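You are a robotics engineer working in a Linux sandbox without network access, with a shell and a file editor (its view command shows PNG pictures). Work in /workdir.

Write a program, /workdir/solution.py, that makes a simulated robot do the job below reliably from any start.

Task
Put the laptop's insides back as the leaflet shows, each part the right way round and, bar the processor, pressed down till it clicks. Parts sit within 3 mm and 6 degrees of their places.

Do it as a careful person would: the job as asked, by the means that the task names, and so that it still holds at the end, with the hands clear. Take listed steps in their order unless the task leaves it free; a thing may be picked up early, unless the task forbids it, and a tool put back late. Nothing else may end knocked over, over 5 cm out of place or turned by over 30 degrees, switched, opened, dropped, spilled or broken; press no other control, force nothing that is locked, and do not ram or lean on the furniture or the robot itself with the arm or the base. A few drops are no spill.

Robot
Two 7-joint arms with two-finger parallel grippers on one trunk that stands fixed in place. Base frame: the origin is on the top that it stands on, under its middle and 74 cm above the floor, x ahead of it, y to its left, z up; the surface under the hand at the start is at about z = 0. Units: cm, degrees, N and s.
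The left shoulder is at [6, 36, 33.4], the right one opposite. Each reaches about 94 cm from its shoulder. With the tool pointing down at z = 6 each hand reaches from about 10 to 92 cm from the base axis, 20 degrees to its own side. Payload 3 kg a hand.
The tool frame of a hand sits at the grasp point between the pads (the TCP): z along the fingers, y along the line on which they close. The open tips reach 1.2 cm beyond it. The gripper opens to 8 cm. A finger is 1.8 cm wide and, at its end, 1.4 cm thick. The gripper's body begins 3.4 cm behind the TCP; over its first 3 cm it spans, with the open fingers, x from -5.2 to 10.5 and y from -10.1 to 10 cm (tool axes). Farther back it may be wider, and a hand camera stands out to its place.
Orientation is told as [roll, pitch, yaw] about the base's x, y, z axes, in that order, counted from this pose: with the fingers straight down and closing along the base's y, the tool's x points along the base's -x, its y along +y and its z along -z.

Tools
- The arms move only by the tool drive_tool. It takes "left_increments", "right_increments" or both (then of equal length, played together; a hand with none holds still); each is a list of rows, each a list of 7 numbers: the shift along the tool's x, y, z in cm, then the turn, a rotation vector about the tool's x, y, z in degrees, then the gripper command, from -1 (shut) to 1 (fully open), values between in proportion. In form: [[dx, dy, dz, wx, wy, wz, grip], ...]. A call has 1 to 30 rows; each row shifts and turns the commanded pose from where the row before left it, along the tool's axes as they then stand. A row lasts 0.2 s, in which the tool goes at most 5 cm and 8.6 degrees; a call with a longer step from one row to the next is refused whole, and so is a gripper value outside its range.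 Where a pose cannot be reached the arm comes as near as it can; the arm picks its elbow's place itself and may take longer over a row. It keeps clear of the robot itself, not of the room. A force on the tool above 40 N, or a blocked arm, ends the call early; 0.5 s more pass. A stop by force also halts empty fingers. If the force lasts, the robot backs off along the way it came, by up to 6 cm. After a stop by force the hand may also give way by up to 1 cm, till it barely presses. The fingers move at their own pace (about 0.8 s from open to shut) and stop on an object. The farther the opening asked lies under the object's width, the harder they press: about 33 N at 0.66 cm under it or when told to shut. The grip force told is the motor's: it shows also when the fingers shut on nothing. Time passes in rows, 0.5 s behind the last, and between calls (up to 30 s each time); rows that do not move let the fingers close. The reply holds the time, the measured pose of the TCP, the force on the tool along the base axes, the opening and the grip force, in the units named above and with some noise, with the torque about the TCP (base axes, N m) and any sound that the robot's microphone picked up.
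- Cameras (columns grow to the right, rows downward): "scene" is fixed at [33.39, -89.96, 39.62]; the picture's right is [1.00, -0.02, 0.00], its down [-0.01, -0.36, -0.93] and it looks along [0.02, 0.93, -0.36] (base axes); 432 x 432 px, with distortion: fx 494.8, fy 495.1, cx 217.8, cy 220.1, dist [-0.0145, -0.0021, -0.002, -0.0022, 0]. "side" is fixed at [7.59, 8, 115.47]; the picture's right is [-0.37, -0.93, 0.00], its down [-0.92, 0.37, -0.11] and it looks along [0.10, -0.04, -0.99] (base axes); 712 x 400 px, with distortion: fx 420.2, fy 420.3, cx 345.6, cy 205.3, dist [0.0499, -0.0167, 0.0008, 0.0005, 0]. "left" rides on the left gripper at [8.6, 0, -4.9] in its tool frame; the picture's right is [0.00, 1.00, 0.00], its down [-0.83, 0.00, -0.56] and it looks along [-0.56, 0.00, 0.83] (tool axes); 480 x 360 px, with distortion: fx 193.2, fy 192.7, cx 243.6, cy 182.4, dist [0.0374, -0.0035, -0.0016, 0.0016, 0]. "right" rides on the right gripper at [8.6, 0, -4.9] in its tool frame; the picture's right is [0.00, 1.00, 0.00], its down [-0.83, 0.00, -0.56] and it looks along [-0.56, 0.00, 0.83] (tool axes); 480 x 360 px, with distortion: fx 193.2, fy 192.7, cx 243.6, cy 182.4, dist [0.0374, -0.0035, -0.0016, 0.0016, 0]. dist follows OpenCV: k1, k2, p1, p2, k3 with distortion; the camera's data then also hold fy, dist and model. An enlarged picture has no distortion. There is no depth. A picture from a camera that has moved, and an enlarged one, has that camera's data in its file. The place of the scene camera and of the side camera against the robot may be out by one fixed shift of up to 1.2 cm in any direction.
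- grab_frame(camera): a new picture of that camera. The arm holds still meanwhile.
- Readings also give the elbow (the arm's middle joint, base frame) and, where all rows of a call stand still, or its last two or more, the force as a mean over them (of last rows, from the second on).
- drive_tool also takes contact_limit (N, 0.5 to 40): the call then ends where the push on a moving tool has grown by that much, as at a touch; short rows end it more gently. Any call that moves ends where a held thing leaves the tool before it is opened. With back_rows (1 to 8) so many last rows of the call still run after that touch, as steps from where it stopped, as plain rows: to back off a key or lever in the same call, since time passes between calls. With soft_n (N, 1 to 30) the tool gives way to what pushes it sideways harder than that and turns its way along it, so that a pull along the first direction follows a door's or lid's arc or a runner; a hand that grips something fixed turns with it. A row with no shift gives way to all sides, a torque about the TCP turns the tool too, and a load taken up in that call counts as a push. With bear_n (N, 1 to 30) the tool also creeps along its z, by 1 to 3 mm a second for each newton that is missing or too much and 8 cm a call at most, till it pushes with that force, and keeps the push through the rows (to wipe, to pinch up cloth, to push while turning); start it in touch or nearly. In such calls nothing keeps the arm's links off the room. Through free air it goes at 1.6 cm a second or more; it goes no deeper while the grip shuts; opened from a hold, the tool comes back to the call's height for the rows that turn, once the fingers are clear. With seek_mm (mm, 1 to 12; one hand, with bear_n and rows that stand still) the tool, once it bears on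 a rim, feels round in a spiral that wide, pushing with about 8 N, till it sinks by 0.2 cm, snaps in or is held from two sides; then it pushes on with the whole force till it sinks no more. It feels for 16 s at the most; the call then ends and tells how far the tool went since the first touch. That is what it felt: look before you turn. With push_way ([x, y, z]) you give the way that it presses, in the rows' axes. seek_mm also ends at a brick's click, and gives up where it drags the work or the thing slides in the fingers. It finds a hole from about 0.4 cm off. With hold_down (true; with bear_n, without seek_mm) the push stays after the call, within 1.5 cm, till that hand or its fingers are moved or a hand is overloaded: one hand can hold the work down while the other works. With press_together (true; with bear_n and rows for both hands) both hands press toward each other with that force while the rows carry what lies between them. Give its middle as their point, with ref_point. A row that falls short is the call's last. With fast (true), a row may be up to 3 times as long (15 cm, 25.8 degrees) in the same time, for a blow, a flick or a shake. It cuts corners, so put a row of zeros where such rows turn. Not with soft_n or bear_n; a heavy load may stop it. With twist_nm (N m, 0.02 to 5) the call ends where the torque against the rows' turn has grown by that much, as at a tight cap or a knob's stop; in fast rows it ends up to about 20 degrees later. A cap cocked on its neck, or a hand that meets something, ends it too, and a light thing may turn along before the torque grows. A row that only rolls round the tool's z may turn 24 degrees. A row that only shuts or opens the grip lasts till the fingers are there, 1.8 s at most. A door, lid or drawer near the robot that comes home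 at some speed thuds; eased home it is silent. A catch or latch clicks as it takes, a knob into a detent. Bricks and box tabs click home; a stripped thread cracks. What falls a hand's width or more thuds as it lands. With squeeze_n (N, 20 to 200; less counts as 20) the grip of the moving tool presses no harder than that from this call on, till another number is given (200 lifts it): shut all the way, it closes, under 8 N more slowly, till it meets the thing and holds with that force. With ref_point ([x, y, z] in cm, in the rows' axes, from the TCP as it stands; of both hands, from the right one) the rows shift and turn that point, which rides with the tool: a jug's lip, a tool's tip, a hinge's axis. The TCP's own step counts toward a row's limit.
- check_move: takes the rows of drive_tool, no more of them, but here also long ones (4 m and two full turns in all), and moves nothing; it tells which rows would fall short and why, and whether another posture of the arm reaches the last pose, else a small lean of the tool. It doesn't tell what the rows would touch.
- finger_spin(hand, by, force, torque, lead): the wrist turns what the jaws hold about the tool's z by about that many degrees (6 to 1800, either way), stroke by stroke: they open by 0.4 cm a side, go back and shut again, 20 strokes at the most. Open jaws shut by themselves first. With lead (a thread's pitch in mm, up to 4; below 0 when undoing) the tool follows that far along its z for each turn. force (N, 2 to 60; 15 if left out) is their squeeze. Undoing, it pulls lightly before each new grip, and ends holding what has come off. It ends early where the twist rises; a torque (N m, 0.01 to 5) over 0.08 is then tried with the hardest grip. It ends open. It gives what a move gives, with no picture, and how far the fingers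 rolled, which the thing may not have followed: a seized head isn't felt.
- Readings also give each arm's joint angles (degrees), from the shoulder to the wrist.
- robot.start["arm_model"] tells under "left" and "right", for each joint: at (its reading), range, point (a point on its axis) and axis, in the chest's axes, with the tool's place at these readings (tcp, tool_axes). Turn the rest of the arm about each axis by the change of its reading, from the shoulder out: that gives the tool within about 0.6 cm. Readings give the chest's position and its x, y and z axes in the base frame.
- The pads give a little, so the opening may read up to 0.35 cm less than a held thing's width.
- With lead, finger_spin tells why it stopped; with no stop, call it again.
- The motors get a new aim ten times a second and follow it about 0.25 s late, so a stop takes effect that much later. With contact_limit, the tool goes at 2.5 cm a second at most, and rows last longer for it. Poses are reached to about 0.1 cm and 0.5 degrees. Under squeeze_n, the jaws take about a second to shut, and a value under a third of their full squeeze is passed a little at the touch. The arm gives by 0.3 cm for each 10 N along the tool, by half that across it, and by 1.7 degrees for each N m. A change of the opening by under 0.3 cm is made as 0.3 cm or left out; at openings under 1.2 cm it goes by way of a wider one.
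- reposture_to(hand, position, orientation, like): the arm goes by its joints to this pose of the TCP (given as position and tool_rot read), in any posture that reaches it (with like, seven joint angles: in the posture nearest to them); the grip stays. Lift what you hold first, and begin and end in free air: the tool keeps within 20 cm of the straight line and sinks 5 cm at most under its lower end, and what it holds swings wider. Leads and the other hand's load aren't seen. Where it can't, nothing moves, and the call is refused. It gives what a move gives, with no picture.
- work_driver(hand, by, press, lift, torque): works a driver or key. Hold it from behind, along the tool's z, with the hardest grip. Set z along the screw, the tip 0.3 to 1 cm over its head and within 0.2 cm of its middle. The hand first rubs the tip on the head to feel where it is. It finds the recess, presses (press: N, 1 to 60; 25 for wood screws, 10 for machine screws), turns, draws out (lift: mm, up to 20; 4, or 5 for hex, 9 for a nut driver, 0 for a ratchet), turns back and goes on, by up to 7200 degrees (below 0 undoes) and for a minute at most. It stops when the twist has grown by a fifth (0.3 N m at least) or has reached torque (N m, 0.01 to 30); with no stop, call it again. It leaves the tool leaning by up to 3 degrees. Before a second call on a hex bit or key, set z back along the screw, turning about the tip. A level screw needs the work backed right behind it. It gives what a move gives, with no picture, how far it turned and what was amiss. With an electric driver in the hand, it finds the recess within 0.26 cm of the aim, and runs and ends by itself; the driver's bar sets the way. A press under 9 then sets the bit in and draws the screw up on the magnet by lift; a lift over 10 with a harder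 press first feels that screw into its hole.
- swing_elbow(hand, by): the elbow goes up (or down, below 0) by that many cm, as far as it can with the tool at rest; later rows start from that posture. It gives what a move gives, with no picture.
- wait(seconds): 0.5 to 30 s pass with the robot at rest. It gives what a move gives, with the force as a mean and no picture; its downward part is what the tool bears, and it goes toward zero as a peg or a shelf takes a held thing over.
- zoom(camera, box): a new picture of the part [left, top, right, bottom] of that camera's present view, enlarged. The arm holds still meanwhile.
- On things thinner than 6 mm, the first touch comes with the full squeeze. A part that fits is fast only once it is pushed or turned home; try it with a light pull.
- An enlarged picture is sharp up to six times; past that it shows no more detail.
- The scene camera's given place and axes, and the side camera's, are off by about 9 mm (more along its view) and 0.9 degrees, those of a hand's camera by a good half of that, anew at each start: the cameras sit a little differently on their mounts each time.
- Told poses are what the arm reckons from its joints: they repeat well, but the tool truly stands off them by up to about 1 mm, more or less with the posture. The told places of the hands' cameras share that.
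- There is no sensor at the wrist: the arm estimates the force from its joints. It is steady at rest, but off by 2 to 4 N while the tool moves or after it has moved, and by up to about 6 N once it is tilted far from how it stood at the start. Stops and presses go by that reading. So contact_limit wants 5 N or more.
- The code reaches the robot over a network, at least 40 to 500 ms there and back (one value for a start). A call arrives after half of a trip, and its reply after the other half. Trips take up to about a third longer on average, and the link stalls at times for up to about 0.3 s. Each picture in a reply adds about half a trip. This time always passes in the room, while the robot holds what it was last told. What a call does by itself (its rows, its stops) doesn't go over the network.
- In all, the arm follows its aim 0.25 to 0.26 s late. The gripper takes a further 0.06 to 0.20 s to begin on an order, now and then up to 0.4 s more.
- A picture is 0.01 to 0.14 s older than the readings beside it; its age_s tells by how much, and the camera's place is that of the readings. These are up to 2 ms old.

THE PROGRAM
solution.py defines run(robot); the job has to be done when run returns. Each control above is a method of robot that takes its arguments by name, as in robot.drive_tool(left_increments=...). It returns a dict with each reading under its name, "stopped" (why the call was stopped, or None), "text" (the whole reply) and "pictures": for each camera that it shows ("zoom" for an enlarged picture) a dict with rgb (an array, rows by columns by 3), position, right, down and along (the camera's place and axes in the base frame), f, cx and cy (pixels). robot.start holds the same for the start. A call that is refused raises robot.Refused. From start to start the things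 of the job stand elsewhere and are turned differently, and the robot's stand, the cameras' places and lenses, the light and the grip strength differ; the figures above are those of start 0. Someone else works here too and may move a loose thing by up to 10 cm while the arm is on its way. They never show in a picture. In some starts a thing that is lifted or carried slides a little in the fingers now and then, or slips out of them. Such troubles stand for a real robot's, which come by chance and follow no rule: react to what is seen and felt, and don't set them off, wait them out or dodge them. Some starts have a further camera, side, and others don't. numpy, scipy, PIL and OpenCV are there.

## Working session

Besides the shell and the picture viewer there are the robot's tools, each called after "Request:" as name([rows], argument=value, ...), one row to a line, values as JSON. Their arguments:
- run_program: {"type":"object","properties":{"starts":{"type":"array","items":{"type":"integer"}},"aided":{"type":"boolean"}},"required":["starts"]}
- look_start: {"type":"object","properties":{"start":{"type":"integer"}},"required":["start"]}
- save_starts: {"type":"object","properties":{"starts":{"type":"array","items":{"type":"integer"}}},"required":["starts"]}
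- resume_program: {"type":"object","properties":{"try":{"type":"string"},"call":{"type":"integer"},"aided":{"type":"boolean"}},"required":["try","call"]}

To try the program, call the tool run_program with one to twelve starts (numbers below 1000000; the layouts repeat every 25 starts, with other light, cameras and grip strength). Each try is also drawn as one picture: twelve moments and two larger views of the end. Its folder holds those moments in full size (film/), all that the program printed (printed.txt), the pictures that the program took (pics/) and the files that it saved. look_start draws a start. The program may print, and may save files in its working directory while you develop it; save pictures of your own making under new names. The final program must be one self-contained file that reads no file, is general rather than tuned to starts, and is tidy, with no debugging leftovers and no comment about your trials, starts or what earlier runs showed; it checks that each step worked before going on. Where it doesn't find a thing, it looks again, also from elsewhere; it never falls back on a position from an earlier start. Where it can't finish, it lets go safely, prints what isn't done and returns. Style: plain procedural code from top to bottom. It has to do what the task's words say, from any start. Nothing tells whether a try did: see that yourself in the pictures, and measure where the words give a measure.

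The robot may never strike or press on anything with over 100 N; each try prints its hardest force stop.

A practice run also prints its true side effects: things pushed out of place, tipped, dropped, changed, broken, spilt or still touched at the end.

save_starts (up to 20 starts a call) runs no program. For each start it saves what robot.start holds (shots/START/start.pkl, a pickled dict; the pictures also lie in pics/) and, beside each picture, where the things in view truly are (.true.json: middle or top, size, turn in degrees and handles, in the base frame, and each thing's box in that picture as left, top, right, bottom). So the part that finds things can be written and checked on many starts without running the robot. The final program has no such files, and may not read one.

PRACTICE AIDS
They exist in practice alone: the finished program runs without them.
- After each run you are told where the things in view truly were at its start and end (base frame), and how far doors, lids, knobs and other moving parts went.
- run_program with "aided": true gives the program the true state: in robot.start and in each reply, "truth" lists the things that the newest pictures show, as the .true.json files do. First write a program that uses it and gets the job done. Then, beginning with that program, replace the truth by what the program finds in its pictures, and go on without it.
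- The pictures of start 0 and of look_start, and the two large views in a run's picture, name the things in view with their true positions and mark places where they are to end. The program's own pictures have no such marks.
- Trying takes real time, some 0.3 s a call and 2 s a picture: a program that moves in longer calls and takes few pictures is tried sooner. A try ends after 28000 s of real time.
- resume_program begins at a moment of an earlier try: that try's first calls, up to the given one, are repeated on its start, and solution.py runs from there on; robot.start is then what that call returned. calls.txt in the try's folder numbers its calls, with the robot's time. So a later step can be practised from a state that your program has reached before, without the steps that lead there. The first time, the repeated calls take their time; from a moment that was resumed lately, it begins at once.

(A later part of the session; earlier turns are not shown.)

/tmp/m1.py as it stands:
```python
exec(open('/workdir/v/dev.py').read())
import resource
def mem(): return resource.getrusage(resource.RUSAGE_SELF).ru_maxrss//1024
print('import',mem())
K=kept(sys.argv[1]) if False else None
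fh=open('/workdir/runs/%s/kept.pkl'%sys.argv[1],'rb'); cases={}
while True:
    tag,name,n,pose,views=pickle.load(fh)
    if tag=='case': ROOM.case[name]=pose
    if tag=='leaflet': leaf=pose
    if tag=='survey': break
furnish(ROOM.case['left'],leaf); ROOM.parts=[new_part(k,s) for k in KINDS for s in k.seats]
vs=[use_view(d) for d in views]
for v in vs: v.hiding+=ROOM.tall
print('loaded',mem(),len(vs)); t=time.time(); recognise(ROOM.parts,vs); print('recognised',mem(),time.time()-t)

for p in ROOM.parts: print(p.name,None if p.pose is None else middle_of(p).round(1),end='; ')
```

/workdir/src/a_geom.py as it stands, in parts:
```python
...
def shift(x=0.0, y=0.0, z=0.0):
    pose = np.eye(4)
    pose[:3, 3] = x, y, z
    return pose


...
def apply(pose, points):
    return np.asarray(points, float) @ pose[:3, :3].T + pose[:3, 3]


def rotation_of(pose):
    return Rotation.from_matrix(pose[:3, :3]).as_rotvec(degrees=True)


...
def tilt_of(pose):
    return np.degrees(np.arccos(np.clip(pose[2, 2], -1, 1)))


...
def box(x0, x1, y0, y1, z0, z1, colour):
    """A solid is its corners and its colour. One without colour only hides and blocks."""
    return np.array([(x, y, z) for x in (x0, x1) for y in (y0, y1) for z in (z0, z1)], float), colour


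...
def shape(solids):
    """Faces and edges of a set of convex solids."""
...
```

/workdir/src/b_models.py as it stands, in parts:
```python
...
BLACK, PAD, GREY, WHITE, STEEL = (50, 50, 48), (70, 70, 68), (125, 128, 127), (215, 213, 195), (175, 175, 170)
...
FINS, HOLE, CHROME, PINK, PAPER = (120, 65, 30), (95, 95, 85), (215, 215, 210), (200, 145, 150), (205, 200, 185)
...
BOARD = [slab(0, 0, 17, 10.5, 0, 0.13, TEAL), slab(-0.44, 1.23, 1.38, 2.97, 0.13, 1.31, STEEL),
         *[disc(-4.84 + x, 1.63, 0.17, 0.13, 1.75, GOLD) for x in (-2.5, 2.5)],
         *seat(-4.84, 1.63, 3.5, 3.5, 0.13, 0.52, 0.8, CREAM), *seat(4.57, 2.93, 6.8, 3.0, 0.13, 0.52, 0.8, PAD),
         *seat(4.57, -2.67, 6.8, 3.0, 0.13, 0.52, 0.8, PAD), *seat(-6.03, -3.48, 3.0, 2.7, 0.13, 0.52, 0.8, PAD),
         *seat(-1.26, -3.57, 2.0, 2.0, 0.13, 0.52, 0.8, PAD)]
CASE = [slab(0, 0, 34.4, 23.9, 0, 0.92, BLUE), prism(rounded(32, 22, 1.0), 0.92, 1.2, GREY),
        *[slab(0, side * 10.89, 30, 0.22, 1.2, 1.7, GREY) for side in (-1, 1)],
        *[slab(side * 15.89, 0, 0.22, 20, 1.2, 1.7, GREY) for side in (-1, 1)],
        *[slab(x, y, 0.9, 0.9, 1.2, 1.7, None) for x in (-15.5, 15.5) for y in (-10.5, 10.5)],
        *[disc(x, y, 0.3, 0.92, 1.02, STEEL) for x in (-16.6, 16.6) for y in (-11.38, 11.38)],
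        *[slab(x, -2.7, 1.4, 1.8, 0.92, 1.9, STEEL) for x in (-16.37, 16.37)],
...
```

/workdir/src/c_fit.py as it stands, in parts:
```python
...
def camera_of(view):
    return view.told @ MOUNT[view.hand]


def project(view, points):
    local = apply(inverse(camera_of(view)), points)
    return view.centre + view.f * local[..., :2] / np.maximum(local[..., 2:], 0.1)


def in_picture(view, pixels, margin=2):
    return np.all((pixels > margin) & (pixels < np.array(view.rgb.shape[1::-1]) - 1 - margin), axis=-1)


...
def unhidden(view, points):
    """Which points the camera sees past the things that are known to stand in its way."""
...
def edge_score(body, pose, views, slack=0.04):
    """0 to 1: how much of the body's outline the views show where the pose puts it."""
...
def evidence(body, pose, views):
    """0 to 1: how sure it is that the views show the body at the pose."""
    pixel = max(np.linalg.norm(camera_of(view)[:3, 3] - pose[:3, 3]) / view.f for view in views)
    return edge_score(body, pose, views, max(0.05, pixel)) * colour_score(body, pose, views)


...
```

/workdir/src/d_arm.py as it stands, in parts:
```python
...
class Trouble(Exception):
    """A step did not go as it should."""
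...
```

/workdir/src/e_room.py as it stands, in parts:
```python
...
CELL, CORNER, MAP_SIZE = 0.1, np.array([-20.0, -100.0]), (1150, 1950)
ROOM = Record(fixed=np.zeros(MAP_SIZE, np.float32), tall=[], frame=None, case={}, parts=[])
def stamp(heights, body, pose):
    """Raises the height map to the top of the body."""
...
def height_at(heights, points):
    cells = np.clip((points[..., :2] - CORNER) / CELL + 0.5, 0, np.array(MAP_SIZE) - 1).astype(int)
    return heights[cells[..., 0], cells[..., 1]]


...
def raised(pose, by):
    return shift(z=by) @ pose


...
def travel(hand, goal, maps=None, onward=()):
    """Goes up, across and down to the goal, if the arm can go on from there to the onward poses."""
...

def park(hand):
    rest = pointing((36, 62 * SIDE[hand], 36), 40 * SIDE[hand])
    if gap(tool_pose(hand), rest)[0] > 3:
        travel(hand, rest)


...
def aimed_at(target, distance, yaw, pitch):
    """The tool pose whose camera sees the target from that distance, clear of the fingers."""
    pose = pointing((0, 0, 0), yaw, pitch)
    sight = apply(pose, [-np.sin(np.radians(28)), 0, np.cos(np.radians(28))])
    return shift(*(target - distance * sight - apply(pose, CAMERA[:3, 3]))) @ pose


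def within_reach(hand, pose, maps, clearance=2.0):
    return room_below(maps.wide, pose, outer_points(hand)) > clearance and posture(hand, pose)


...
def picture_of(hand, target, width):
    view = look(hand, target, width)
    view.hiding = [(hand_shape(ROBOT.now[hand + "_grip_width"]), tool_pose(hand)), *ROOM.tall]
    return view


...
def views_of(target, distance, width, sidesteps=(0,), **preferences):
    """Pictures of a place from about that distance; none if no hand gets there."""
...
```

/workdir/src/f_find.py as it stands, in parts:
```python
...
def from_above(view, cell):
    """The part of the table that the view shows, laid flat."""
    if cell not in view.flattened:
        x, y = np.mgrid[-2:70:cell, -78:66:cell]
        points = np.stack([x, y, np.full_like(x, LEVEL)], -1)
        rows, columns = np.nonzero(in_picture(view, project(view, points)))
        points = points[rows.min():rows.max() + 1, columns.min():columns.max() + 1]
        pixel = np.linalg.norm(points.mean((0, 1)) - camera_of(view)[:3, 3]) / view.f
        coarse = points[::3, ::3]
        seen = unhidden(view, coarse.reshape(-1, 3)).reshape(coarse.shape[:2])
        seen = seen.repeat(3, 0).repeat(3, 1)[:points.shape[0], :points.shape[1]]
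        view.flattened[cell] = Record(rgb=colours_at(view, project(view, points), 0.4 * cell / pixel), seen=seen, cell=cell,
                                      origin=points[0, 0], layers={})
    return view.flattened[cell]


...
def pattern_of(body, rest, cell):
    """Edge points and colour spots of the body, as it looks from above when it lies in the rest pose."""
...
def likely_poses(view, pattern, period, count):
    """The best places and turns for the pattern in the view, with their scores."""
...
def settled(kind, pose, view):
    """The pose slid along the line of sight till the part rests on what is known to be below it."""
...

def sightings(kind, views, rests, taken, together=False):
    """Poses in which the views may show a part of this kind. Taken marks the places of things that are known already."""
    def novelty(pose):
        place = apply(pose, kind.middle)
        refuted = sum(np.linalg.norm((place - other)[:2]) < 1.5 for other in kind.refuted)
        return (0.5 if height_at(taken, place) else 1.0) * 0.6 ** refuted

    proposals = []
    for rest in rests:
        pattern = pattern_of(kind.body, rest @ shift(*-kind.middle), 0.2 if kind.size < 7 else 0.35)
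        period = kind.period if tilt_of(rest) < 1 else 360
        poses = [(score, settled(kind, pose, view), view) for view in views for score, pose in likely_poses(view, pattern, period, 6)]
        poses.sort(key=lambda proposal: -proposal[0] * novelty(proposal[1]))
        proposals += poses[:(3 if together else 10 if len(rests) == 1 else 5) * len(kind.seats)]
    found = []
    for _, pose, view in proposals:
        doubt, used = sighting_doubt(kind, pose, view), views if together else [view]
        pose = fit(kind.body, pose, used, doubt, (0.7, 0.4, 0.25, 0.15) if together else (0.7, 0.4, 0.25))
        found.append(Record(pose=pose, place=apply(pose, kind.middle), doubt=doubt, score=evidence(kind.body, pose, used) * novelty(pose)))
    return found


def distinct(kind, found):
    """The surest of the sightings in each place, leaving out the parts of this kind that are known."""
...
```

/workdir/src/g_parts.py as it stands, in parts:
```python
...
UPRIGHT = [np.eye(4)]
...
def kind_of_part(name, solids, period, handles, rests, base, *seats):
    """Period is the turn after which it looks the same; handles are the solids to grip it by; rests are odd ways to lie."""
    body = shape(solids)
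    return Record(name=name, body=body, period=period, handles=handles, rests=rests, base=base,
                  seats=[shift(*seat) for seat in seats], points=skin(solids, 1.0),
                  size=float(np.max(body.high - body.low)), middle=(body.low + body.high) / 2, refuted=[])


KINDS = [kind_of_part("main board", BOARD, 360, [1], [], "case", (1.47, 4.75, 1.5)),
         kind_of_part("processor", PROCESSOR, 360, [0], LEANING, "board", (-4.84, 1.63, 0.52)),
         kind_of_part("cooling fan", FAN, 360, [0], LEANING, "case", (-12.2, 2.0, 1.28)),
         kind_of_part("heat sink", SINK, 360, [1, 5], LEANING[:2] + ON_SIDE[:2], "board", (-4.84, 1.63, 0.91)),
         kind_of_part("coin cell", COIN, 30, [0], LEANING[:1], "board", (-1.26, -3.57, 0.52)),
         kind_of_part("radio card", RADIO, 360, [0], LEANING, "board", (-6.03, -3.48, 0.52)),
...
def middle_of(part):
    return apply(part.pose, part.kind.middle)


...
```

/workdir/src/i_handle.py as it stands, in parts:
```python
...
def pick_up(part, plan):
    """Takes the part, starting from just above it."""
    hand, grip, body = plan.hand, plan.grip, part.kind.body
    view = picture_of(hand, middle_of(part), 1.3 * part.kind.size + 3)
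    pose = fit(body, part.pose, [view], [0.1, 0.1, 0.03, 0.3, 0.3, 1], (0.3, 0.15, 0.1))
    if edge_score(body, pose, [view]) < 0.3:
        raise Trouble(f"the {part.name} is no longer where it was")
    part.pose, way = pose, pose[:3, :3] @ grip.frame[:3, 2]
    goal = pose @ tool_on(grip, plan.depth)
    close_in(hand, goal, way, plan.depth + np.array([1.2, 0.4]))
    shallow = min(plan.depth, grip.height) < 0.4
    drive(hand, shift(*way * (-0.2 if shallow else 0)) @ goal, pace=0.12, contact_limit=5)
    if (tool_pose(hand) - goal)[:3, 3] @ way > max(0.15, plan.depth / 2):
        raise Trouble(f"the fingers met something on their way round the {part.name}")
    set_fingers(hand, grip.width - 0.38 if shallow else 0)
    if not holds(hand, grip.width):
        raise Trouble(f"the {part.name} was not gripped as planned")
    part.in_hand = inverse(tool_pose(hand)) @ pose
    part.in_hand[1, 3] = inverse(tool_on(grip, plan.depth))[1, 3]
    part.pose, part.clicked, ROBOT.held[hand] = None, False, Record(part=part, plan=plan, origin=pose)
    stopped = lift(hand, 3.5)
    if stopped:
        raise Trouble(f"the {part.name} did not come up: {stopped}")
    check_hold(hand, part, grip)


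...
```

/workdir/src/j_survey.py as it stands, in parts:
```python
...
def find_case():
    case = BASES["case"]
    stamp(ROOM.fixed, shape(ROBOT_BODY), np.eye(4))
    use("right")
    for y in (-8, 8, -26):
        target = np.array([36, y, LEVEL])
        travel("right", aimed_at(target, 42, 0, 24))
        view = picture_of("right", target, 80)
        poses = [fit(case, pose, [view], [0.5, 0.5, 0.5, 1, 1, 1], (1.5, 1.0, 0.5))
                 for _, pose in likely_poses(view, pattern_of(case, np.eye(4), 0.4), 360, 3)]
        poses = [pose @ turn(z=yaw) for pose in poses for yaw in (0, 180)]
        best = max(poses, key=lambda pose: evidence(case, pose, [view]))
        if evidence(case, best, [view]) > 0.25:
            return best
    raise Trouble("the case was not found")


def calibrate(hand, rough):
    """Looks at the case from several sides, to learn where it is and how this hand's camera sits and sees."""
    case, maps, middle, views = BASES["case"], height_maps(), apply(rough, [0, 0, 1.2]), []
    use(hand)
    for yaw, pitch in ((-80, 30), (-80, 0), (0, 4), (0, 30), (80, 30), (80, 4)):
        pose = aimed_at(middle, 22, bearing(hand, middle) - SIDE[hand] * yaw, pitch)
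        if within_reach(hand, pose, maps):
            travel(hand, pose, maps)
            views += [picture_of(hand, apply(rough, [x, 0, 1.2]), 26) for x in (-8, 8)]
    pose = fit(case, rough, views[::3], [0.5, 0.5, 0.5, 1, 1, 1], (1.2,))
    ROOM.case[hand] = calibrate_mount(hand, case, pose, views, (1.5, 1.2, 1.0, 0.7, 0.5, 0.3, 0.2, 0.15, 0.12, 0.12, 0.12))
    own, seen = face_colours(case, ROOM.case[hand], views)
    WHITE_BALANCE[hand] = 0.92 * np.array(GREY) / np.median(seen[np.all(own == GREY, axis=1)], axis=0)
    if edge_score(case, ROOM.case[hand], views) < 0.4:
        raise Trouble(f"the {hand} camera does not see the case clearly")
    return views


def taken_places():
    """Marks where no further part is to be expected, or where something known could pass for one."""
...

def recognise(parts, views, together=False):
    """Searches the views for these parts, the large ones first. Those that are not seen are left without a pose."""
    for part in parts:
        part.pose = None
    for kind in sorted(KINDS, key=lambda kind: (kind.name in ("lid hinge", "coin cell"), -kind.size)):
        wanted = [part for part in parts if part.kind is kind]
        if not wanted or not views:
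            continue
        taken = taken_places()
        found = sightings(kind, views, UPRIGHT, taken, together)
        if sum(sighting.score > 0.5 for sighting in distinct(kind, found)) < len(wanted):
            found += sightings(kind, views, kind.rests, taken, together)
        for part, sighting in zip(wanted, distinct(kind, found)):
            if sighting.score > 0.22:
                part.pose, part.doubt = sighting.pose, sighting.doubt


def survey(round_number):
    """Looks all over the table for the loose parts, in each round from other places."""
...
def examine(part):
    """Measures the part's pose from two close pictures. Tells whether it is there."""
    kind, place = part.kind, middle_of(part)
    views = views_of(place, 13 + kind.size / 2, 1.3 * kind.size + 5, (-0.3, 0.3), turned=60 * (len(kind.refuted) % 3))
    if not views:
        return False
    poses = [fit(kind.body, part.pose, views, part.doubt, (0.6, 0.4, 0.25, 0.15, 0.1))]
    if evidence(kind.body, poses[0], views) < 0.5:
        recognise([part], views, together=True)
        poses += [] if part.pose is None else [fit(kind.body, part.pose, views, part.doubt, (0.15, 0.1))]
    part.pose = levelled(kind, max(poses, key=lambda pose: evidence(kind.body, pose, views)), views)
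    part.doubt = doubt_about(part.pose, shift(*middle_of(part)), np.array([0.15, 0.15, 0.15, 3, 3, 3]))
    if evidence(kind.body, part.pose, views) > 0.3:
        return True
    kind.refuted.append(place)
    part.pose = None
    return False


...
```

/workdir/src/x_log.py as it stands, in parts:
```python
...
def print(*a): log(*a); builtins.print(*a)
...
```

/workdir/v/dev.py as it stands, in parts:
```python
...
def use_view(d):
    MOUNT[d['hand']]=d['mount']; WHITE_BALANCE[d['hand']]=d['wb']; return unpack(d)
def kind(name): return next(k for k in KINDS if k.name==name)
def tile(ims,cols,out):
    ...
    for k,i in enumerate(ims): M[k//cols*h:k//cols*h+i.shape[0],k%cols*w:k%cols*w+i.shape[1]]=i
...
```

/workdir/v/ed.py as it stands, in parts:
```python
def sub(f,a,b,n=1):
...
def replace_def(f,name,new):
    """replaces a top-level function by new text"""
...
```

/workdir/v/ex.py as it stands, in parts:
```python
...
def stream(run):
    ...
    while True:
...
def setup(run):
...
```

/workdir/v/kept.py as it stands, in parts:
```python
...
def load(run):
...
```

```bash
cd /workdir; grep -n "LID HINGE" runs/031_start22/log.txt; awk '/LID HINGE/{c++} c==2' runs/031_start22/log.txt | head -50 | cut -c1-200; grep -h "examine" runs/031_start{6,13,22}/log.txt runs/028_start{0,7}/log.txt | awk '{print $4,$5,$(NF>0?0:0)}' | sed -E 's/^([a-z]+ [a-z]+).*ev ([0-9.]+).*/\1 \2/' | grep -v False | sort | awk '{k=$1" "$2; a[k]=a[k]" "$3} END{for(k in a) print k,a[k]}' | sort
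```

```text
135:LID HINGE [452 943s]
152:LID HINGE [492 1017s]
LID HINGE [492 1017s]
   recognise [498 1024s] 2 views cpu 2 [ 30.63 -12.91   2.08] yaw -180 tilt 105
  examine [498 1024s] lid hinge right True [ 30.63 -12.3    1.89] yaw -180 tilt 105 ev 0.30 
  plan [498 1024s] lid hinge right ASIDE [20.3   0.29  0.47] yaw -45 tilt 42 w 3.20 [0.   0.7  0.23] pitch 24 depth 0.91 drop 0.00 spread 0.9 cost 4.4
   TROUBLE [501 1031s] the lid hinge is no longer where it was
   recognise [507 1038s] 2 views cpu 2 [ 30.54 -12.53   0.96] yaw -0 tilt 6
  examine [507 1038s] lid hinge right True [ 30.64 -12.3    1.87] yaw 179 tilt 105 ev 0.32 
  plan [507 1038s] lid hinge right ASIDE [20.24  0.24  0.38] yaw -45 tilt 33 w 3.20 [0.   0.7  0.23] pitch -12 depth 0.63 drop 0.07 spread 0.9 cost 4.8
   TROUBLE [511 1050s] the lid hinge is no longer where it was
   recognise [518 1064s] 2 views cpu 2 [ 33.54 -15.22   1.05] yaw 90 tilt 16
  examine [518 1064s] lid hinge right True [ 33.36 -15.22   1.63] yaw 90 tilt 17 ev 0.32 
  plan [518 1064s] lid hinge right SEAT w 2.40 [0.   0.   1.25] pitch 12 depth 0.54 drop 0.00 spread 0.9 cost 1.4
   TROUBLE [521 1072s] the lid hinge is no longer where it was
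   recognise [527 1080s] 2 views cpu 1 [ 30.91 -13.02   2.08] yaw 179 tilt 97
  examine [527 1080s] lid hinge right True [ 30.9  -12.39   1.97] yaw 179 tilt 95 ev 0.40 
  plan [527 1080s] lid hinge left ASIDE [38.34 16.    0.58] yaw -90 tilt 33 w 3.20 [0.   0.7  0.23] pitch -12 depth 0.67 drop 0.09 spread 0.9 cost 5.3
   TROUBLE [532 1095s] the lid hinge is no longer where it was
   recognise [538 1102s] 2 views cpu 2 [ 29.64 -11.82   1.77] yaw 1 tilt 98
  examine [538 1102s] lid hinge left True [ 29.64 -12.44   1.69] yaw 1 tilt 98 ev 0.33 
  plan [538 1102s] lid hinge left ASIDE [38.34 16.    0.58] yaw -90 tilt 33 w 3.20 [0.   0.7  0.23] pitch -12 depth 0.54 drop 0.02 spread 0.9 cost 4.8
   TROUBLE [541 1113s] the lid hinge is no longer where it was
   recognise [547 1125s] 2 views cpu 2 [ 29.71 -11.81   1.95] yaw 0 tilt 99
  examine [547 1125s] lid hinge left True [ 29.69 -12.43   1.73] yaw 1 tilt 98 ev 0.34 
  plan [547 1125s] lid hinge left ASIDE [36.3  13.7   0.67] yaw -135 tilt 42 w 3.20 [0.   0.7  0.23] pitch 24 depth 0.70 drop 0.00 spread 0.9 cost 4.8
   TROUBLE [550 1131s] the lid hinge is no longer where it was
   recognise [556 1137s] 2 views cpu 2 [ 29.59 -11.83   1.82] yaw -1 tilt 99
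  examine [556 1137s] lid hinge left True [ 29.7  -12.45   1.7 ] yaw 1 tilt 99 ev 0.33 
  plan [556 1137s] lid hinge left ASIDE [38.22 16.    0.45] yaw -90 tilt 21 w 3.20 [0.   0.7  0.23] pitch 45 depth 0.43 drop 0.14 spread 0.9 cost 5.6
   TROUBLE [563 1153s] the lid hinge was not gripped as planned
   recognise [570 1161s] 2 views cpu 1 [ 29.7  -11.82   1.93] yaw 1 tilt 99
  examine [570 1161s] lid hinge left True [ 29.71 -12.44   1.73] yaw 1 tilt 98 ev 0.32 
  plan [570 1161s] lid hinge right ASIDE [20.24  0.24  0.38] yaw -45 tilt 33 w 3.20 [0.   0.7  0.23] pitch -12 depth 0.57 drop 0.03 spread 0.9 cost 6.5
   TROUBLE [575 1176s] the lid hinge is no longer where it was
     stretch [575 1176s] right [151.8, -19.6, -122.7, 172.9, -7.2, -13.8, -56.8]
   recognise [584 1192s] 2 views cpu 1 [ 30.6  -12.91   2.03] yaw 179 tilt 104
  examine [584 1192s] lid hinge right True [ 30.61 -12.31   1.89] yaw 180 tilt 105 ev 0.32 
  plan [584 1192s] lid hinge right ASIDE [20.23  0.23  0.36] yaw -45 tilt 31 w 3.20 [0.   0.7  0.23] pitch 35 depth 0.74 drop 0.08 spread 0.9 cost 6.2
   TROUBLE [587 1199s] the lid hinge is no longer where it was
   recognise [593 1207s] 2 views cpu 2 [ 30.57 -12.91   2.08] yaw 178 tilt 105
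  examine [593 1207s] lid hinge right True [ 30.59 -12.31   1.9 ] yaw 179 tilt 105 ev 0.31 
  plan [593 1207s] lid hinge left ASIDE [38.34 16.    0.58] yaw -90 tilt 33 w 3.20 [0.   0.7  0.23] pitch -12 depth 0.65 drop 0.08 spread 0.9 cost 6.7
   TROUBLE [598 1224s] the lid hinge is no longer where it was
   recognise [604 1232s] 2 views cpu 1 [ 29.66 -11.82   1.9 ] yaw 1 tilt 99
  examine [604 1232s] lid hinge left True [ 29.66 -12.43   1.8 ] yaw 2 tilt 99 ev 0.34 
  plan [604 1232s] lid hinge left ASIDE [38.22 16.    0.45] yaw -90 tilt 21 w 3.20 [0.   0.7  0.23] pitch -24 depth 0.36 drop 0.31 spread 0.9 cost 6.5
   TROUBLE [607 1242s] the lid hinge is no longer where it was
   recognise [613 1254s] 2 views cpu 2 [ 29.7  -11.8    1.89] yaw 0 tilt 99
  examine [613 1254s] lid hinge left True [ 29.69 -12.42   1.77] yaw 1 tilt 98 ev 0.32 
  plan [613 1254s] lid hinge left ASIDE [38.32 16.    0.56] yaw -90 tilt 31 w 3.20 [0.   0.7  0.23] pitch 35 depth 0.65 drop 0.04 spread 0.9 cost 7.5
   TROUBLE [616 1260s] the lid hinge is no longer where it was
coin cell  0.66 0.68 0.68 0.69 0.70 0.71 0.72 0.72 0.72 0.73 0.73 0.74
cooling fan  0.53 0.54 0.56 0.56 0.58 0.58 0.60 0.61 0.64 0.65 0.65
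flat battery  0.65 0.74 0.76 0.78 0.78 0.78 0.79 0.86
hard drive  0.61 0.63 0.64 0.65 0.65 0.67 0.67 0.68 0.70
heat sink  0.48 0.51 0.52 0.52 0.56 0.56 0.57 0.58 0.58 0.60 0.63
lid hinge  0.30 0.31 0.32 0.32 0.32 0.32 0.32 0.33 0.33 0.33 0.33 0.34 0.34 0.34 0.34 0.38 0.40 0.41 0.41 0.50 0.62 0.63 0.65 0.65 0.65 0.67 0.68 0.69 0.70 0.71 0.72 0.72 0.72 0.72 0.74 0.74 0.74 0.76
main board  0.47 0.50 0.50 0.53 0.54 0.55 0.56 0.57 0.58 0.61
memory stick  0.54 0.59 0.60 0.62 0.63 0.65 0.67 0.67 0.67 0.68 0.68 0.69 0.71 0.71 0.72 0.73 0.73 0.74 0.78 0.80
port board  0.51 0.56 0.57 0.58 0.59 0.60 0.63 0.64
power jack  0.52 0.58 0.59 0.62 0.65 0.66 0.66 0.68 0.69 0.69 0.69 0.69 0.70 0.71 0.74 0.75
processor left  0.67 0.70 0.70 0.71 0.72 0.75 0.77
processor right  0.67 0.70 0.71 0.73 0.75 0.76
radio card  0.51 0.51 0.59 0.60 0.63 0.65 0.66 0.68 0.69 0.71
speaker left  0.79 0.79
speaker right  0.53 0.54 0.55 0.57 0.59 0.62 0.66 0.66 0.67 0.68 0.68 0.71 0.75 0.78
```

```bash
cd /workdir; ls v; ls shots | head -40; cat v/find1.py | head -70
```

```text
build
cal.py
dev.py
ed.py
ex.py
find0.py
find1.py
kept.py
last
layouts.pkl
m1.png
m2.png
mkcal.py
montage.py
mos.py
mounts.pkl
ortho.py
parts.py
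pk.py
plan0.py
plan1.py
plan2.py
refine.py
show
trueposes.pkl
wedge0.py
0
1
10
11
12
13
14
15
16
17
18
19
2
20
21
22
23
24
25
26
3
4
5
50
51
6
7
8
9
exec(open("/workdir/v/dev.py").read()); lib("find0.py")
TR=pickle.load(open('/workdir/v/trueposes.pkl','rb'))
TALL=shape(SURROUNDINGS); BODY=shape(ROBOT_BODY)
def survey_views(n):
    d,F=prepare(n); vs=[fixed(v,n) for v in d['survey']]
    for v in vs: v.hiding+=[(TALL,F),(BODY,np.eye(4))]
    return d,F,vs
ORDER=sorted(KINDS,key=lambda k:(k.name in('lid hinge','coin cell','power jack'),-k.size))
if __name__=='__main__':
  for n in map(int,sys.argv[1:]):
    d,F,vs=survey_views(n); t0=time.time(); out=[]
    taken=np.zeros(MAP_SIZE,'f4'); stamp(taken,shape([s for s in CASE if s[1]==STEEL]),F)
    for k in ORDER:
        S=sightings(k,vs,[np.eye(4)],cv2.dilate(taken,np.ones((5,5)))); T=[t for t in d['truth'] if t['name']==k.name]; T2=[t for t,_ in d['close'] if t['name']==k.name]
        def near(s,t): return np.linalg.norm((s.place-t['centre'])[:2])<1.2 and abs((heading_of(s.pose@DOWN)[0]-t['yaw']+k.period/2)%k.period-k.period/2)<20
        line='%-13s'%k.name; bad=False
        for i,s in enumerate(S[:len(k.seats)+1]):
            ok=any(near(s,t) for t in T+T2)
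            line+=' %s%.2f/%.2f'%('T' if ok else 'F',s.score,s.first)+('' if ok else str(s.place[:2].round()))
            if i<len(k.seats):
                bad|=not ok or s.score<0.35
                stamp(taken,shape(BOARD[1:2]) if k.name=='main board' else k.body,s.pose)
        if bad: print(n,line,[(t['centre'],t['yaw'],t['tilt']) for t in T+[u for u in T2 if u['centre'] not in [t['centre'] for t in T]]])
    print('time %.0f'%(time.time()-t0))
```

```bash
cd /workdir; export OMP_NUM_THREADS=1 OPENBLAS_NUM_THREADS=1; cat > /tmp/h1.py <<'E'
exec(open('/workdir/v/ex.py').read().split("if __name__")[0])
run='031_start22'; setup(run)
for tag,name,n,pose,views in stream(run):
    if tag=='survey': break
P=np.array([28.6,-40.8,0.9]); ims=[]
for i,d in enumerate(views):
    v=use_view(d); u=project(v,P)
    if in_picture(v,u,10) and unhidden(v,P[None])[0]:
        im=cv2.getRectSubPix(v.rgb,(110,110),tuple(map(float,u)))[::-1,::-1,::-1]
        ims.append(cv2.resize(im,None,fx=4,fy=4,interpolation=cv2.INTER_CUBIC)); print(i,u,camera_of(v)[:3,3],v.f)
tile(ims,3,'/tmp/a.png')
import pickle
L=pickle.load(open('/workdir/v/layouts.pkl','rb')); print(type(L)); 
try:
    print([t for t in L[22] if 'hinge' in t['name']])
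except Exception as e: print(e, L[22].keys() if hasattr(L[22],'keys') else L[22][:2])
E
python3 /tmp/h1.py
```

```text
3 [389.84 252.78] [ 14.13 -44.87  35.96] 375.2
4 [255.79 129.39] [ 33.06 -42.77  35.88] 375.4
7 [98.15 71.95] [ 32.91 -24.78  35.75] 375.4
<class 'dict'>
[{'name': 'lid hinge', 'centre': [55.7, -41.1, 0.6], 'size': [3.2, 1.4, 1.2], 'yaw': 119.0, 'tilt': 0, 'foot_top_z': [0.0, 1.3], 'box': [-1, 108, 18, 123]}, {'name': 'lid hinge', 'centre': [28.6, -40.8, 0.8], 'size': [3.2, 1.4, 1.2], 'yaw': 111.0, 'tilt': 107, 'foot_top_z': [0.0, 1.7]}]
```

View /tmp/a.png

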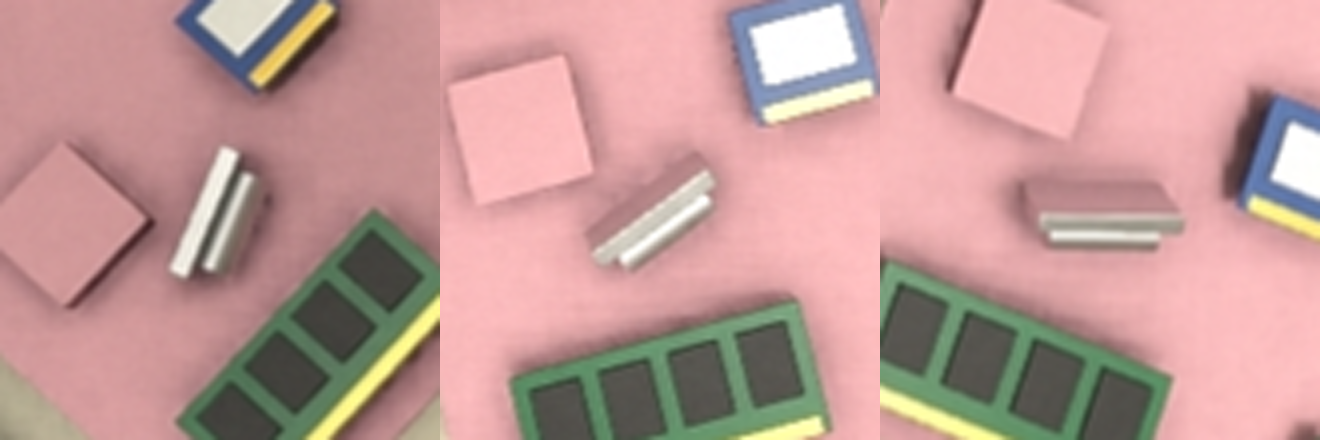

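```bash
cd /workdir; export OMP_NUM_THREADS=1 OPENBLAS_NUM_THREADS=1; cat > /tmp/h2.py <<'E'
exec(open('/workdir/v/ex.py').read().split("if __name__")[0])
run='031_start22'; setup(run)
for tag,name,n,pose,views in stream(run):
    if tag=='survey': break
vs=[use_view(d) for d in views]
for v in vs: v.hiding+=ROOM.tall
recognise([p for p in ROOM.parts if p.name not in('lid hinge',)],vs)
k=kind('lid hinge'); taken=taken_places()
for rest in UPRIGHT+k.rests:
    pattern = pattern_of(k.body, rest @ shift(*-k.middle), 0.2)
    poses=[(s,apply(settled(k,p,v),k.middle),i) for i,v in enumerate(vs) for s,p in likely_poses(v,pattern,180 if tilt_of(rest)<1 else 360,6)]
    poses.sort(key=lambda a:-a[0]*(0.5 if height_at(taken,a[1]) else 1))
    print(rotation_of(rest)); print('  ',' '.join('%.2f%s%s'%(s,p[:2].round(),'*' if np.linalg.norm(p[:2]-[28.6,-40.8])<1.2 else '') for s,p,i in poses[:24]))
    for s in sorted(sightings(k,vs,[rest],taken),key=lambda s:-s.score)[:6]: print('     %.2f'%s.score,s.place,round(tilt_of(s.pose)))
E
python3 /tmp/h2.py
```

```text
[0. 0. 0.]
   0.58[ 56. -41.] 0.55[ 29. -12.] 0.53[ 46. -30.] 0.52[30. -3.] 0.52[ 30. -12.] 0.50[30. -3.] 0.50[ 29. -29.] 0.50[ 29. -41.]* 0.49[44. 18.] 0.49[30. -3.] 0.48[ 31. -29.] 0.48[ 46. -29.] 0.48[ 55. -17.] 0.47[ 56. -42.] 0.47[ 29. -31.] 0.47[55. -9.] 0.46[ 26. -30.] 0.46[38. -1.] 0.45[ 56. -41.] 0.45[ 39. -54.] 0.44[38. -1.] 0.44[25. 10.] 0.44[ 46. -28.] 0.44[27. -2.]
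     0.66 [ 55.72 -41.16   0.59] 4
     0.50 [ 55.68 -41.31   0.61] 5
     0.50 [ 30.55 -12.39   1.88] 6
     0.49 [29.85 -3.41  1.87] 2
     0.48 [ 29.5  -12.52   1.8 ] 5
     0.46 [ 28.73 -40.81   0.82] 2
[26.  0.  0.]
   0.59[ 56. -41.] 0.54[30. -3.] 0.53[ 29. -12.] 0.52[ 29. -41.]* 0.52[ 46. -29.] 0.51[ 31. -12.] 0.51[ 30. -12.] 0.50[29. -3.] 0.49[ 29. -31.] 0.49[ 56. -41.] 0.49[ 29. -29.] 0.48[30. -3.] 0.48[ 28. -30.] 0.48[38. -1.] 0.47[ 29. -12.] 0.47[30. -0.] 0.45[39. -1.] 0.45[46. -1.] 0.45[ 39. -54.] 0.45[ 26. -30.] 0.45[55. 22.] 0.45[56. 22.] 0.44[38. -1.] 0.44[ 55. -17.]
     0.57 [ 55.82 -41.11   0.79] 23
     0.52 [ 55.75 -41.     0.84] 22
     0.43 [ 25.9  -30.15   2.3 ] 26
     0.40 [30.3 -3.6  2.1] 28
     0.40 [55.66 -5.63  1.72] 27
     0.39 [55.26 22.26  0.9 ] 25
[ 0. 26.  0.]
   0.54[ 55. -41.] 0.52[ 30. -13.] 0.52[ 29. -12.] 0.52[ 46. -29.] 0.51[ 30. -12.] 0.51[ 29. -29.] 0.51[ 30. -29.] 0.51[30. -3.] 0.50[29. -4.] 0.49[ 29. -41.]* 0.49[30. -4.] 0.48[ 55. -41.] 0.47[ 46. -30.] 0.47[ 42. -31.] 0.46[44. 16.] 0.45[ 39. -54.] 0.45[ 26. -30.] 0.45[44. 18.] 0.44[ 55. -17.] 0.44[33. -3.] 0.44[38. -1.] 0.44[55. -9.] 0.43[45. -1.] 0.43[ 28. -41.]*
     0.62 [ 55.48 -41.02   1.25] 26
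     0.48 [ 28.94 -28.66   2.5 ] 25
     0.46 [29.73 -3.51  2.5 ] 25
     0.46 [43.75 18.09  2.08] 27
     0.46 [ 29.93 -28.6    2.48] 25
     0.45 [28.93 -3.61  2.55] 26
[105.   0.   0.]
   0.57[ 29. -41.]* 0.56[ 55. -41.] 0.52[ 46. -29.] 0.52[ 38. -29.] 0.50[ 38. -30.] 0.49[30. -3.] 0.49[ 30. -12.] 0.49[ 56. -41.] 0.49[47. -4.] 0.48[ 29. -12.] 0.48[44. 15.] 0.47[ 31. -12.] 0.47[ 42. -30.] 0.46[56. 22.] 0.46[ 46. -30.] 0.45[47. -4.] 0.45[29. -3.] 0.45[55. 22.] 0.44[ 56. -42.] 0.44[ 37. -29.] 0.43[59. 23.] 0.43[ 55. -17.] 0.43[55. 23.] 0.43[ 30. -29.]
     0.52 [ 28.55 -40.85   0.82] 107
     0.50 [ 30.47 -12.47   1.89] 101
     0.48 [ 55.59 -40.92   0.62] 101
     0.47 [ 30.93 -12.36   1.88] 101
     0.45 [ 55.46 -40.99   0.66] 100
     0.43 [ 28.99 -12.44   1.93] 89
```

```bash
cd /workdir; export OMP_NUM_THREADS=1 OPENBLAS_NUM_THREADS=1; cat > /tmp/e1.py <<'E'
import sys; sys.path.insert(0,'v')
from ed import *
sub('f_find.py','origin=points[0, 0], layers={})','origin=points[0, 0].copy(), layers={})')
sub('f_find.py','''def sightings(kind, views, rests, taken, together=False):
    """Poses in which the views may show a part of this kind. Taken marks the places of things that are known already."""
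    def novelty(pose):
        place = apply(pose, kind.middle)
        refuted = sum(np.linalg.norm((place - other)[:2]) < 1.5 for other in kind.refuted)
        return (0.5 if height_at(taken, place) else 1.0) * 0.6 ** refuted
''','''def refutals(kind, place):
    """How often a part of this kind was taken to be at the place and was not there."""
    return sum(np.linalg.norm((place - other)[:2]) < 1.5 for other in kind.refuted)


def sightings(kind, views, rests, taken, together=False):
    """Poses in which the views may show a part of this kind. Taken tells how far known things could pass for one."""
    def novelty(pose):
        place = apply(pose, kind.middle)
        return (1 - height_at(taken, place)) * 0.6 ** refutals(kind, place)
''')
replace_def('j_survey.py','taken_places','''def taken_places(kind):
    """Maps, from 0 to 1, where no further part is to be expected, or where something known could pass for one."""
    taken = np.zeros(MAP_SIZE, np.float32)
    stamp(taken, shape([solid for solid in CASE if solid[1] == STEEL] + [box(-100, -51, -40, 40, 0, 1, None)]), ROOM.frame)
    busy = (ROOM.fixed > 0.9) & kind.plain
    for part in ROOM.parts:
        if part.pose is not None:
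            stamp(taken, shape(BOARD[1:2]) if part.name == "main board" else part.kind.body, raised(part.pose, 1))
    return cv2.dilate(np.float32(np.maximum(0.5 * (taken > 0), 0.25 * busy)), np.ones((5, 5)))
''')
replace_def('j_survey.py','recognise','''def recognise(parts, views, together=False):
    """Searches the views for these parts, the large ones first. Those that are not seen are left without a pose."""
    for part in parts:
        part.pose = None
    for kind in sorted(KINDS, key=lambda kind: (kind.plain, -kind.size)):
        wanted = [part for part in parts if part.kind is kind]
        if not wanted or not views:
            continue
        taken = taken_places(kind)
        found = sightings(kind, views, UPRIGHT, taken, together)
        if sum(sighting.score > 0.5 + 0.1 * kind.plain for sighting in distinct(kind, found)) < len(wanted):
            found += sightings(kind, views, kind.rests, taken, together)
        found = [sighting for sighting in distinct(kind, found) if sighting.score > 0.22]
        for part, sighting in zip(wanted, found):
            part.pose, part.doubt = sighting.pose, sighting.doubt
        if len(views) > 2:
            kind.leads = found[len(wanted):len(wanted) + 3]
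''')
sub('j_survey.py','''    if evidence(kind.body, part.pose, views) > 0.3:
        return True''','''    if evidence(kind.body, part.pose, views) * 0.9 ** refutals(kind, middle_of(part)) > (0.43 if kind.plain else 0.3):
        return True''')
replace_def('j_survey.py','locate','''def is_found(part):
    """Examines the part's supposed place, and then other places where one of its kind may have shown."""
    while part.pose is None or not examine(part):
        if not part.kind.leads:
            return False
        lead = part.kind.leads.pop(0)
        part.pose, part.doubt = lead.pose, lead.doubt
    return True


def locate(part):
    """Finds the part: where it was last seen, else near there, else anywhere on the table."""
    if part.pose is not None:
        place = middle_of(part)
        if examine(part):
            return
        recognise([part], views_of(place, 30, 38))
    for round_number in range(1, 5):
        if is_found(part):
            return
        if round_number < 4:
            survey(round_number)
    raise Trouble(f"the {part.name} was not found")
''')
sub('g_parts.py','''                  size=float(np.max(body.high - body.low)), middle=(body.low + body.high) / 2, refuted=[])''','''                  size=float(np.max(body.high - body.low)), middle=(body.low + body.high) / 2,
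                  plain=solids[0][1] == CHROME, refuted=[], leads=[])''')
sub('i_handle.py','''    if edge_score(body, pose, [view]) < 0.3:
        raise''','''    if edge_score(body, pose, [view]) < 0.3:
        part.kind.refuted.append(middle_of(part))
        raise''')
sub('j_survey.py','''        if within_reach(hand, pose, maps):
            travel(hand, pose, maps)
            views += [picture_of(hand, apply(rough, [x, 0, 1.2]), 26) for x in (-8, 8)]
''','''        if within_reach(hand, pose, maps) and gets_to(hand, pose, maps):
            views += [picture_of(hand, apply(rough, [x, 0, 1.2]), 26) for x in (-8, 8)]
    if len(views) < 4:
        raise Trouble(f"the {hand} hand cannot look at the case from enough sides")
''')
sub('j_survey.py','''        travel("right", aimed_at(target, 42, 0, 24))
''','''        if not gets_to("right", aimed_at(target, 42, 0, 24)):
            continue
''')
sub('e_room.py','''def park(hand):''','''def gets_to(hand, goal, maps=None):
    try:
        travel(hand, goal, maps)
    except Trouble:
        return False
    return True


def park(hand):''')
E
python3 /tmp/e1.py; python3 /tmp/m2.py; cat v/ed.py; python3 /tmp/m1.py 031_start22
```

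```text
(82, 83)
(110, 97)
(110, 102)
(144, 132) [(208, 214), (267, 219), (199, 193), (218, 268), (214, 254), (162, 253), (177, 255), (231, 262), (213, 248), (213, 268), (272, 269), (212, 247), (193, 276), (271, 250), (213, 275), (213, 257), (224, 263), (167, 256)]
(269, 190) 24.846081972122192
62.127441 15.47826
def sub(f,a,b,n=1):
    f='/workdir/src/'+f
    s=open(f).read(); assert s.count(a)>=1,(f,a); assert n!=1 or s.count(a)==1,(f,a,s.count(a)); open(f,'w').write(s.replace(a,b))
def replace_def(f,name,new):
    """replaces a top-level function by new text"""
    import re
    f='/workdir/src/'+f; s=open(f).read()
    m=re.search(r'^def %s\(.*?(?=^\S|\Z)(?<=\n)'%name,s,re.S|re.M)
    i=s.index('def %s('%name) if s.startswith('def %s('%name) else s.index('\ndef %s('%name)+1
    m=re.search(r'\n\n\n(?=\S)',s[i:]); j=i+m.start()+1 if m else len(s)
    open(f,'w').write(s[:i]+new.strip('\n')+'\n'+s[j:] if new.strip() else s[:i-2]+s[j:])
import 82
loaded 118 18
recognised 272 24.67924189567566
main board [51.6 20.1  1.5]; processor [ 19.5 -11.6   0.1]; cooling fan [ 9.6 -8.8  0.5]; heat sink [12.9 19.2  1.1]; coin cell [ 27.6 -56.5   0.3]; radio card [ 31.5 -45.    1. ]; memory stick [ 24.6 -40.    1. ]; memory stick [ 24.5 -50.2   1. ]; lid hinge [ 55.7 -41.2   0.6]; lid hinge [ 28.6 -40.9   0.8]; port board [ 31.8 -51.4   1.2]; power jack [51.8 -7.4  0.6]; flat battery [ 52.9 -54.3   0.6]; hard drive [29.3 19.1  1.1]; speaker [ 40.5 -44.3   0.8]; speaker [ 39.3 -37.5   1.4]; 
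```

```bash
cd /workdir; grep -h -B3 -A2 "STOPPED" runs/031_start{6,13,22}/log.txt | cut -c1-190 | head -70; grep -h -A1 "HEARD.*snap" runs/031_start{6,13,22}/log.txt | grep bear | awk '{print $4}' | sort | uniq -c
```

```text
   touched [162 366s] [-0.01 -0.02  0.19] [0.9, -1.1, 1.5]
   bear [163 369s] 12 {'soft_n': 3} [ 0.02  0.02 -0.03] [-2.3, -2.8, 13.9]
     HEARD [164 370s] drive_tool heard: snap
     STOPPED [164 370s] drive_tool stopped in row 3 (right hand): the force on the tool passed its limit at 40 N (the readings are from after the stop); the commanded pose is now the me
   bear [164 370s] 20 {'soft_n': 3} [-0.08 -0.03 -0.09] [0.5, 0.0, 1.3]
PROCESSOR [165 372s]
--
   hold [332 659s] w 2.94 [-0.03  0.   -0.05] [0.06 0.15 0.01] 0.30
   hold [335 664s] w 2.94 [-0.01  0.03 -0.03] [-0.04  0.58  0.07] 0.37
   seat [-0.01 -0.05 -0.   -0.    0.   -0.01]
     STOPPED [341 676s] drive_tool stopped in row 6 (right hand): it sank and bears again, or is held from two sides; the commanded pose is now the measured one
   bear [341 676s] 7 {'seek_mm': 2} [-0.02 -0.09 -0.19] [0.8, -0.9, 2.3]
   release [341 676s] [-0.11 -0.11  0.14  0.36 -0.1  -0.7 ] [0.8, -0.9, 2.3]
--
   hold [370 722s] w 2.94 [0.03 0.02 0.02] [-0.09  0.1   0.04] 0.65
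   hold [373 726s] w 2.94 [ 0.02  0.   -0.03] [-0.02 -0.03  0.01] 0.63
   seat [-0.04 -0.04 -0.01  0.   -0.01  0.05]
     STOPPED [379 743s] drive_tool stopped in row 6 (right hand): it sank and bears again, or is held from two sides; the commanded pose is now the measured one
   bear [379 743s] 7 {'seek_mm': 2} [ 0.03 -0.05 -0.31] [4.1, -1.4, 1.6]
   release [379 743s] [-0.01 -0.04  0.03  0.24  0.1   0.7 ] [4.1, -1.4, 1.6]
--
   hold [447 852s] w 2.32 [0.03 0.   0.05] [-0.02  0.5   0.02] 0.53
   hold [451 864s] w 2.32 [0.01 0.   0.01] [-0.03 -0.18  0.02] 0.87
   seat [ 0.07  0.02  0.    0.   -0.    0.  ]
     STOPPED [457 878s] drive_tool stopped in row 6 (right hand): it sank and bears again, or is held from two sides; the commanded pose is now the measured one
   bear [457 878s] 7 {'seek_mm': 2} [-0.05 -0.09 -0.14] [2.3, 0.9, 0.6]
   release [457 878s] [-0.02 -0.1   0.17  0.25 -0.03  0.41] [2.3, 0.9, 0.6]
--
   hold [525 990s] w 1.29 [-0.06 -0.02 -0.05] [ 0.04 -0.78  0.03] 0.64
   hold [528 993s] w 1.29 [0.02 0.01 0.03] [0.05 0.2  0.17] 0.56
   seat [-0.11 -0.02  0.04  0.01  0.01 -0.02]
     STOPPED [534 1017s] drive_tool stopped in row 6 (right hand): it sank and bears again, or is held from two sides; the commanded pose is now the measured one
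   bear [534 1017s] 7 {'seek_mm': 2} [-0.03 -0.08 -0.24] [2.5, 0.8, 2.7]
   release [534 1017s] [-0.02 -0.07  0.17  0.37  0.71 -2.27] [2.5, 0.8, 2.7]
--
   hold [689 1279s] w 4.73 [-0.06  0.   -0.05] [ 0.09  0.32 -0.04] 0.66
   seat [ 0.    0.08  0.01  0.   -0.   -0.  ]
     HEARD [695 1288s] drive_tool heard: snap
     STOPPED [695 1288s] drive_tool stopped in row 6 (right hand): it sank and bears again, or is held from two sides; the commanded pose is now the measured one
   bear [695 1288s] 7 {'seek_mm': 2} [-0.11  0.02 -0.35] [1.1, 0.7, 1.3]
   release [695 1288s] [-0.05  0.    0.08 -0.1  -0.07  0.19] [1.1, 0.7, 1.3]
--
HEAT SINK [240 460s]
  examine [248 476s] heat sink right True [ 19.27 -15.61   1.41] yaw -0 tilt 4 ev 0.63 
  plan [248 476s] heat sink left SEAT w 2.55 [0.   0.   1.12] pitch 0 depth 0.73 drop 0.00 spread 0.9 cost 1.6
     STOPPED [258 503s] drive_tool stopped in row 4 (left hand): the force on the tool passed its limit at 40 N (the readings are from after the stop); the commanded pose is now the mea
   TROUBLE [258 503s] the heat sink did not come up: stopped in row 4 (left hand): the force on the tool passed its limit at 40 N (the readings are from after the stop); the commanded pose i
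   release [259 505s] [-14.91 -11.64   1.09  -4.01   0.87  90.22] [-0.8, -0.1, -0.6]
--
   hold [476 898s] w 0.82 [-0.03  0.01 -0.03] [-0.03 -0.2  -0.01] 0.55
   hold [479 904s] w 0.82 [ 0.1  -0.04  0.11] [ 0.16  0.48 -0.01] 0.76
   seat [-0.03  0.06  0.01  0.    0.   -0.01]
     STOPPED [485 920s] drive_tool stopped in row 6 (right hand): it sank and bears again, or is held from two sides; the commanded pose is now the measured one
   bear [485 920s] 7 {'seek_mm': 2} [-0.09 -0.09 -0.2 ] [3.4, -0.1, 3.1]
   release [485 920s] [-0.03 -0.07  0.19  1.07 -0.4   0.58] [3.4, -0.1, 3.1]
--
   touched [684 1277s] [0.01 0.06 0.27] [-0.1, -2.2, 4.2]
   bear [685 1280s] 12 {'soft_n': 3} [ 0.03  0.02 -0.02] [-2.0, -2.6, 11.6]
     HEARD [686 1281s] drive_tool heard: snap
     STOPPED [686 1281s] drive_tool stopped in row 4 (right hand): the force on the tool passed its limit at 40 N (the readings are from after the stop); the commanded pose is now the me
   bear [686 1281s] 20 {'soft_n': 3} [ 0.07  0.01 -0.11] [0.3, 0.2, 2.8]
HARD DRIVE [687 1283s]
--
  plan [202 494s] cooling fan left SEAT w 5.60 [ 0.  -1.2  1.1] pitch -12 depth 0.71 drop 0.00 spread 0.9 cost 1.7
   hold [214 525s] w 5.50 [ 0.   -0.03 -0.  ] [ 0.07 -0.26  0.3 ] 0.52
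     HEARD [216 531s] drive_tool heard: thud
     STOPPED [216 531s] drive_tool stopped in row 16 (left hand): the held thing left the tool; the commanded pose is now the measured one
   TROUBLE [216 531s] the left hand did not get to [37. -4.  6.]: stopped in row 16 (left hand): the held thing left the tool; the commanded pose is now the measured one
   release [216 531s] [ -21.04    4.52   13.17   -0.24    0.2  -117.37] [0.2, -1.2, 0.1]
--
      3 12
     25 20
      5 30
      2 drive_tool
```

```bash
cd /workdir; v/build log; cp -r src old/src_0420
```

```text
(no output)
```

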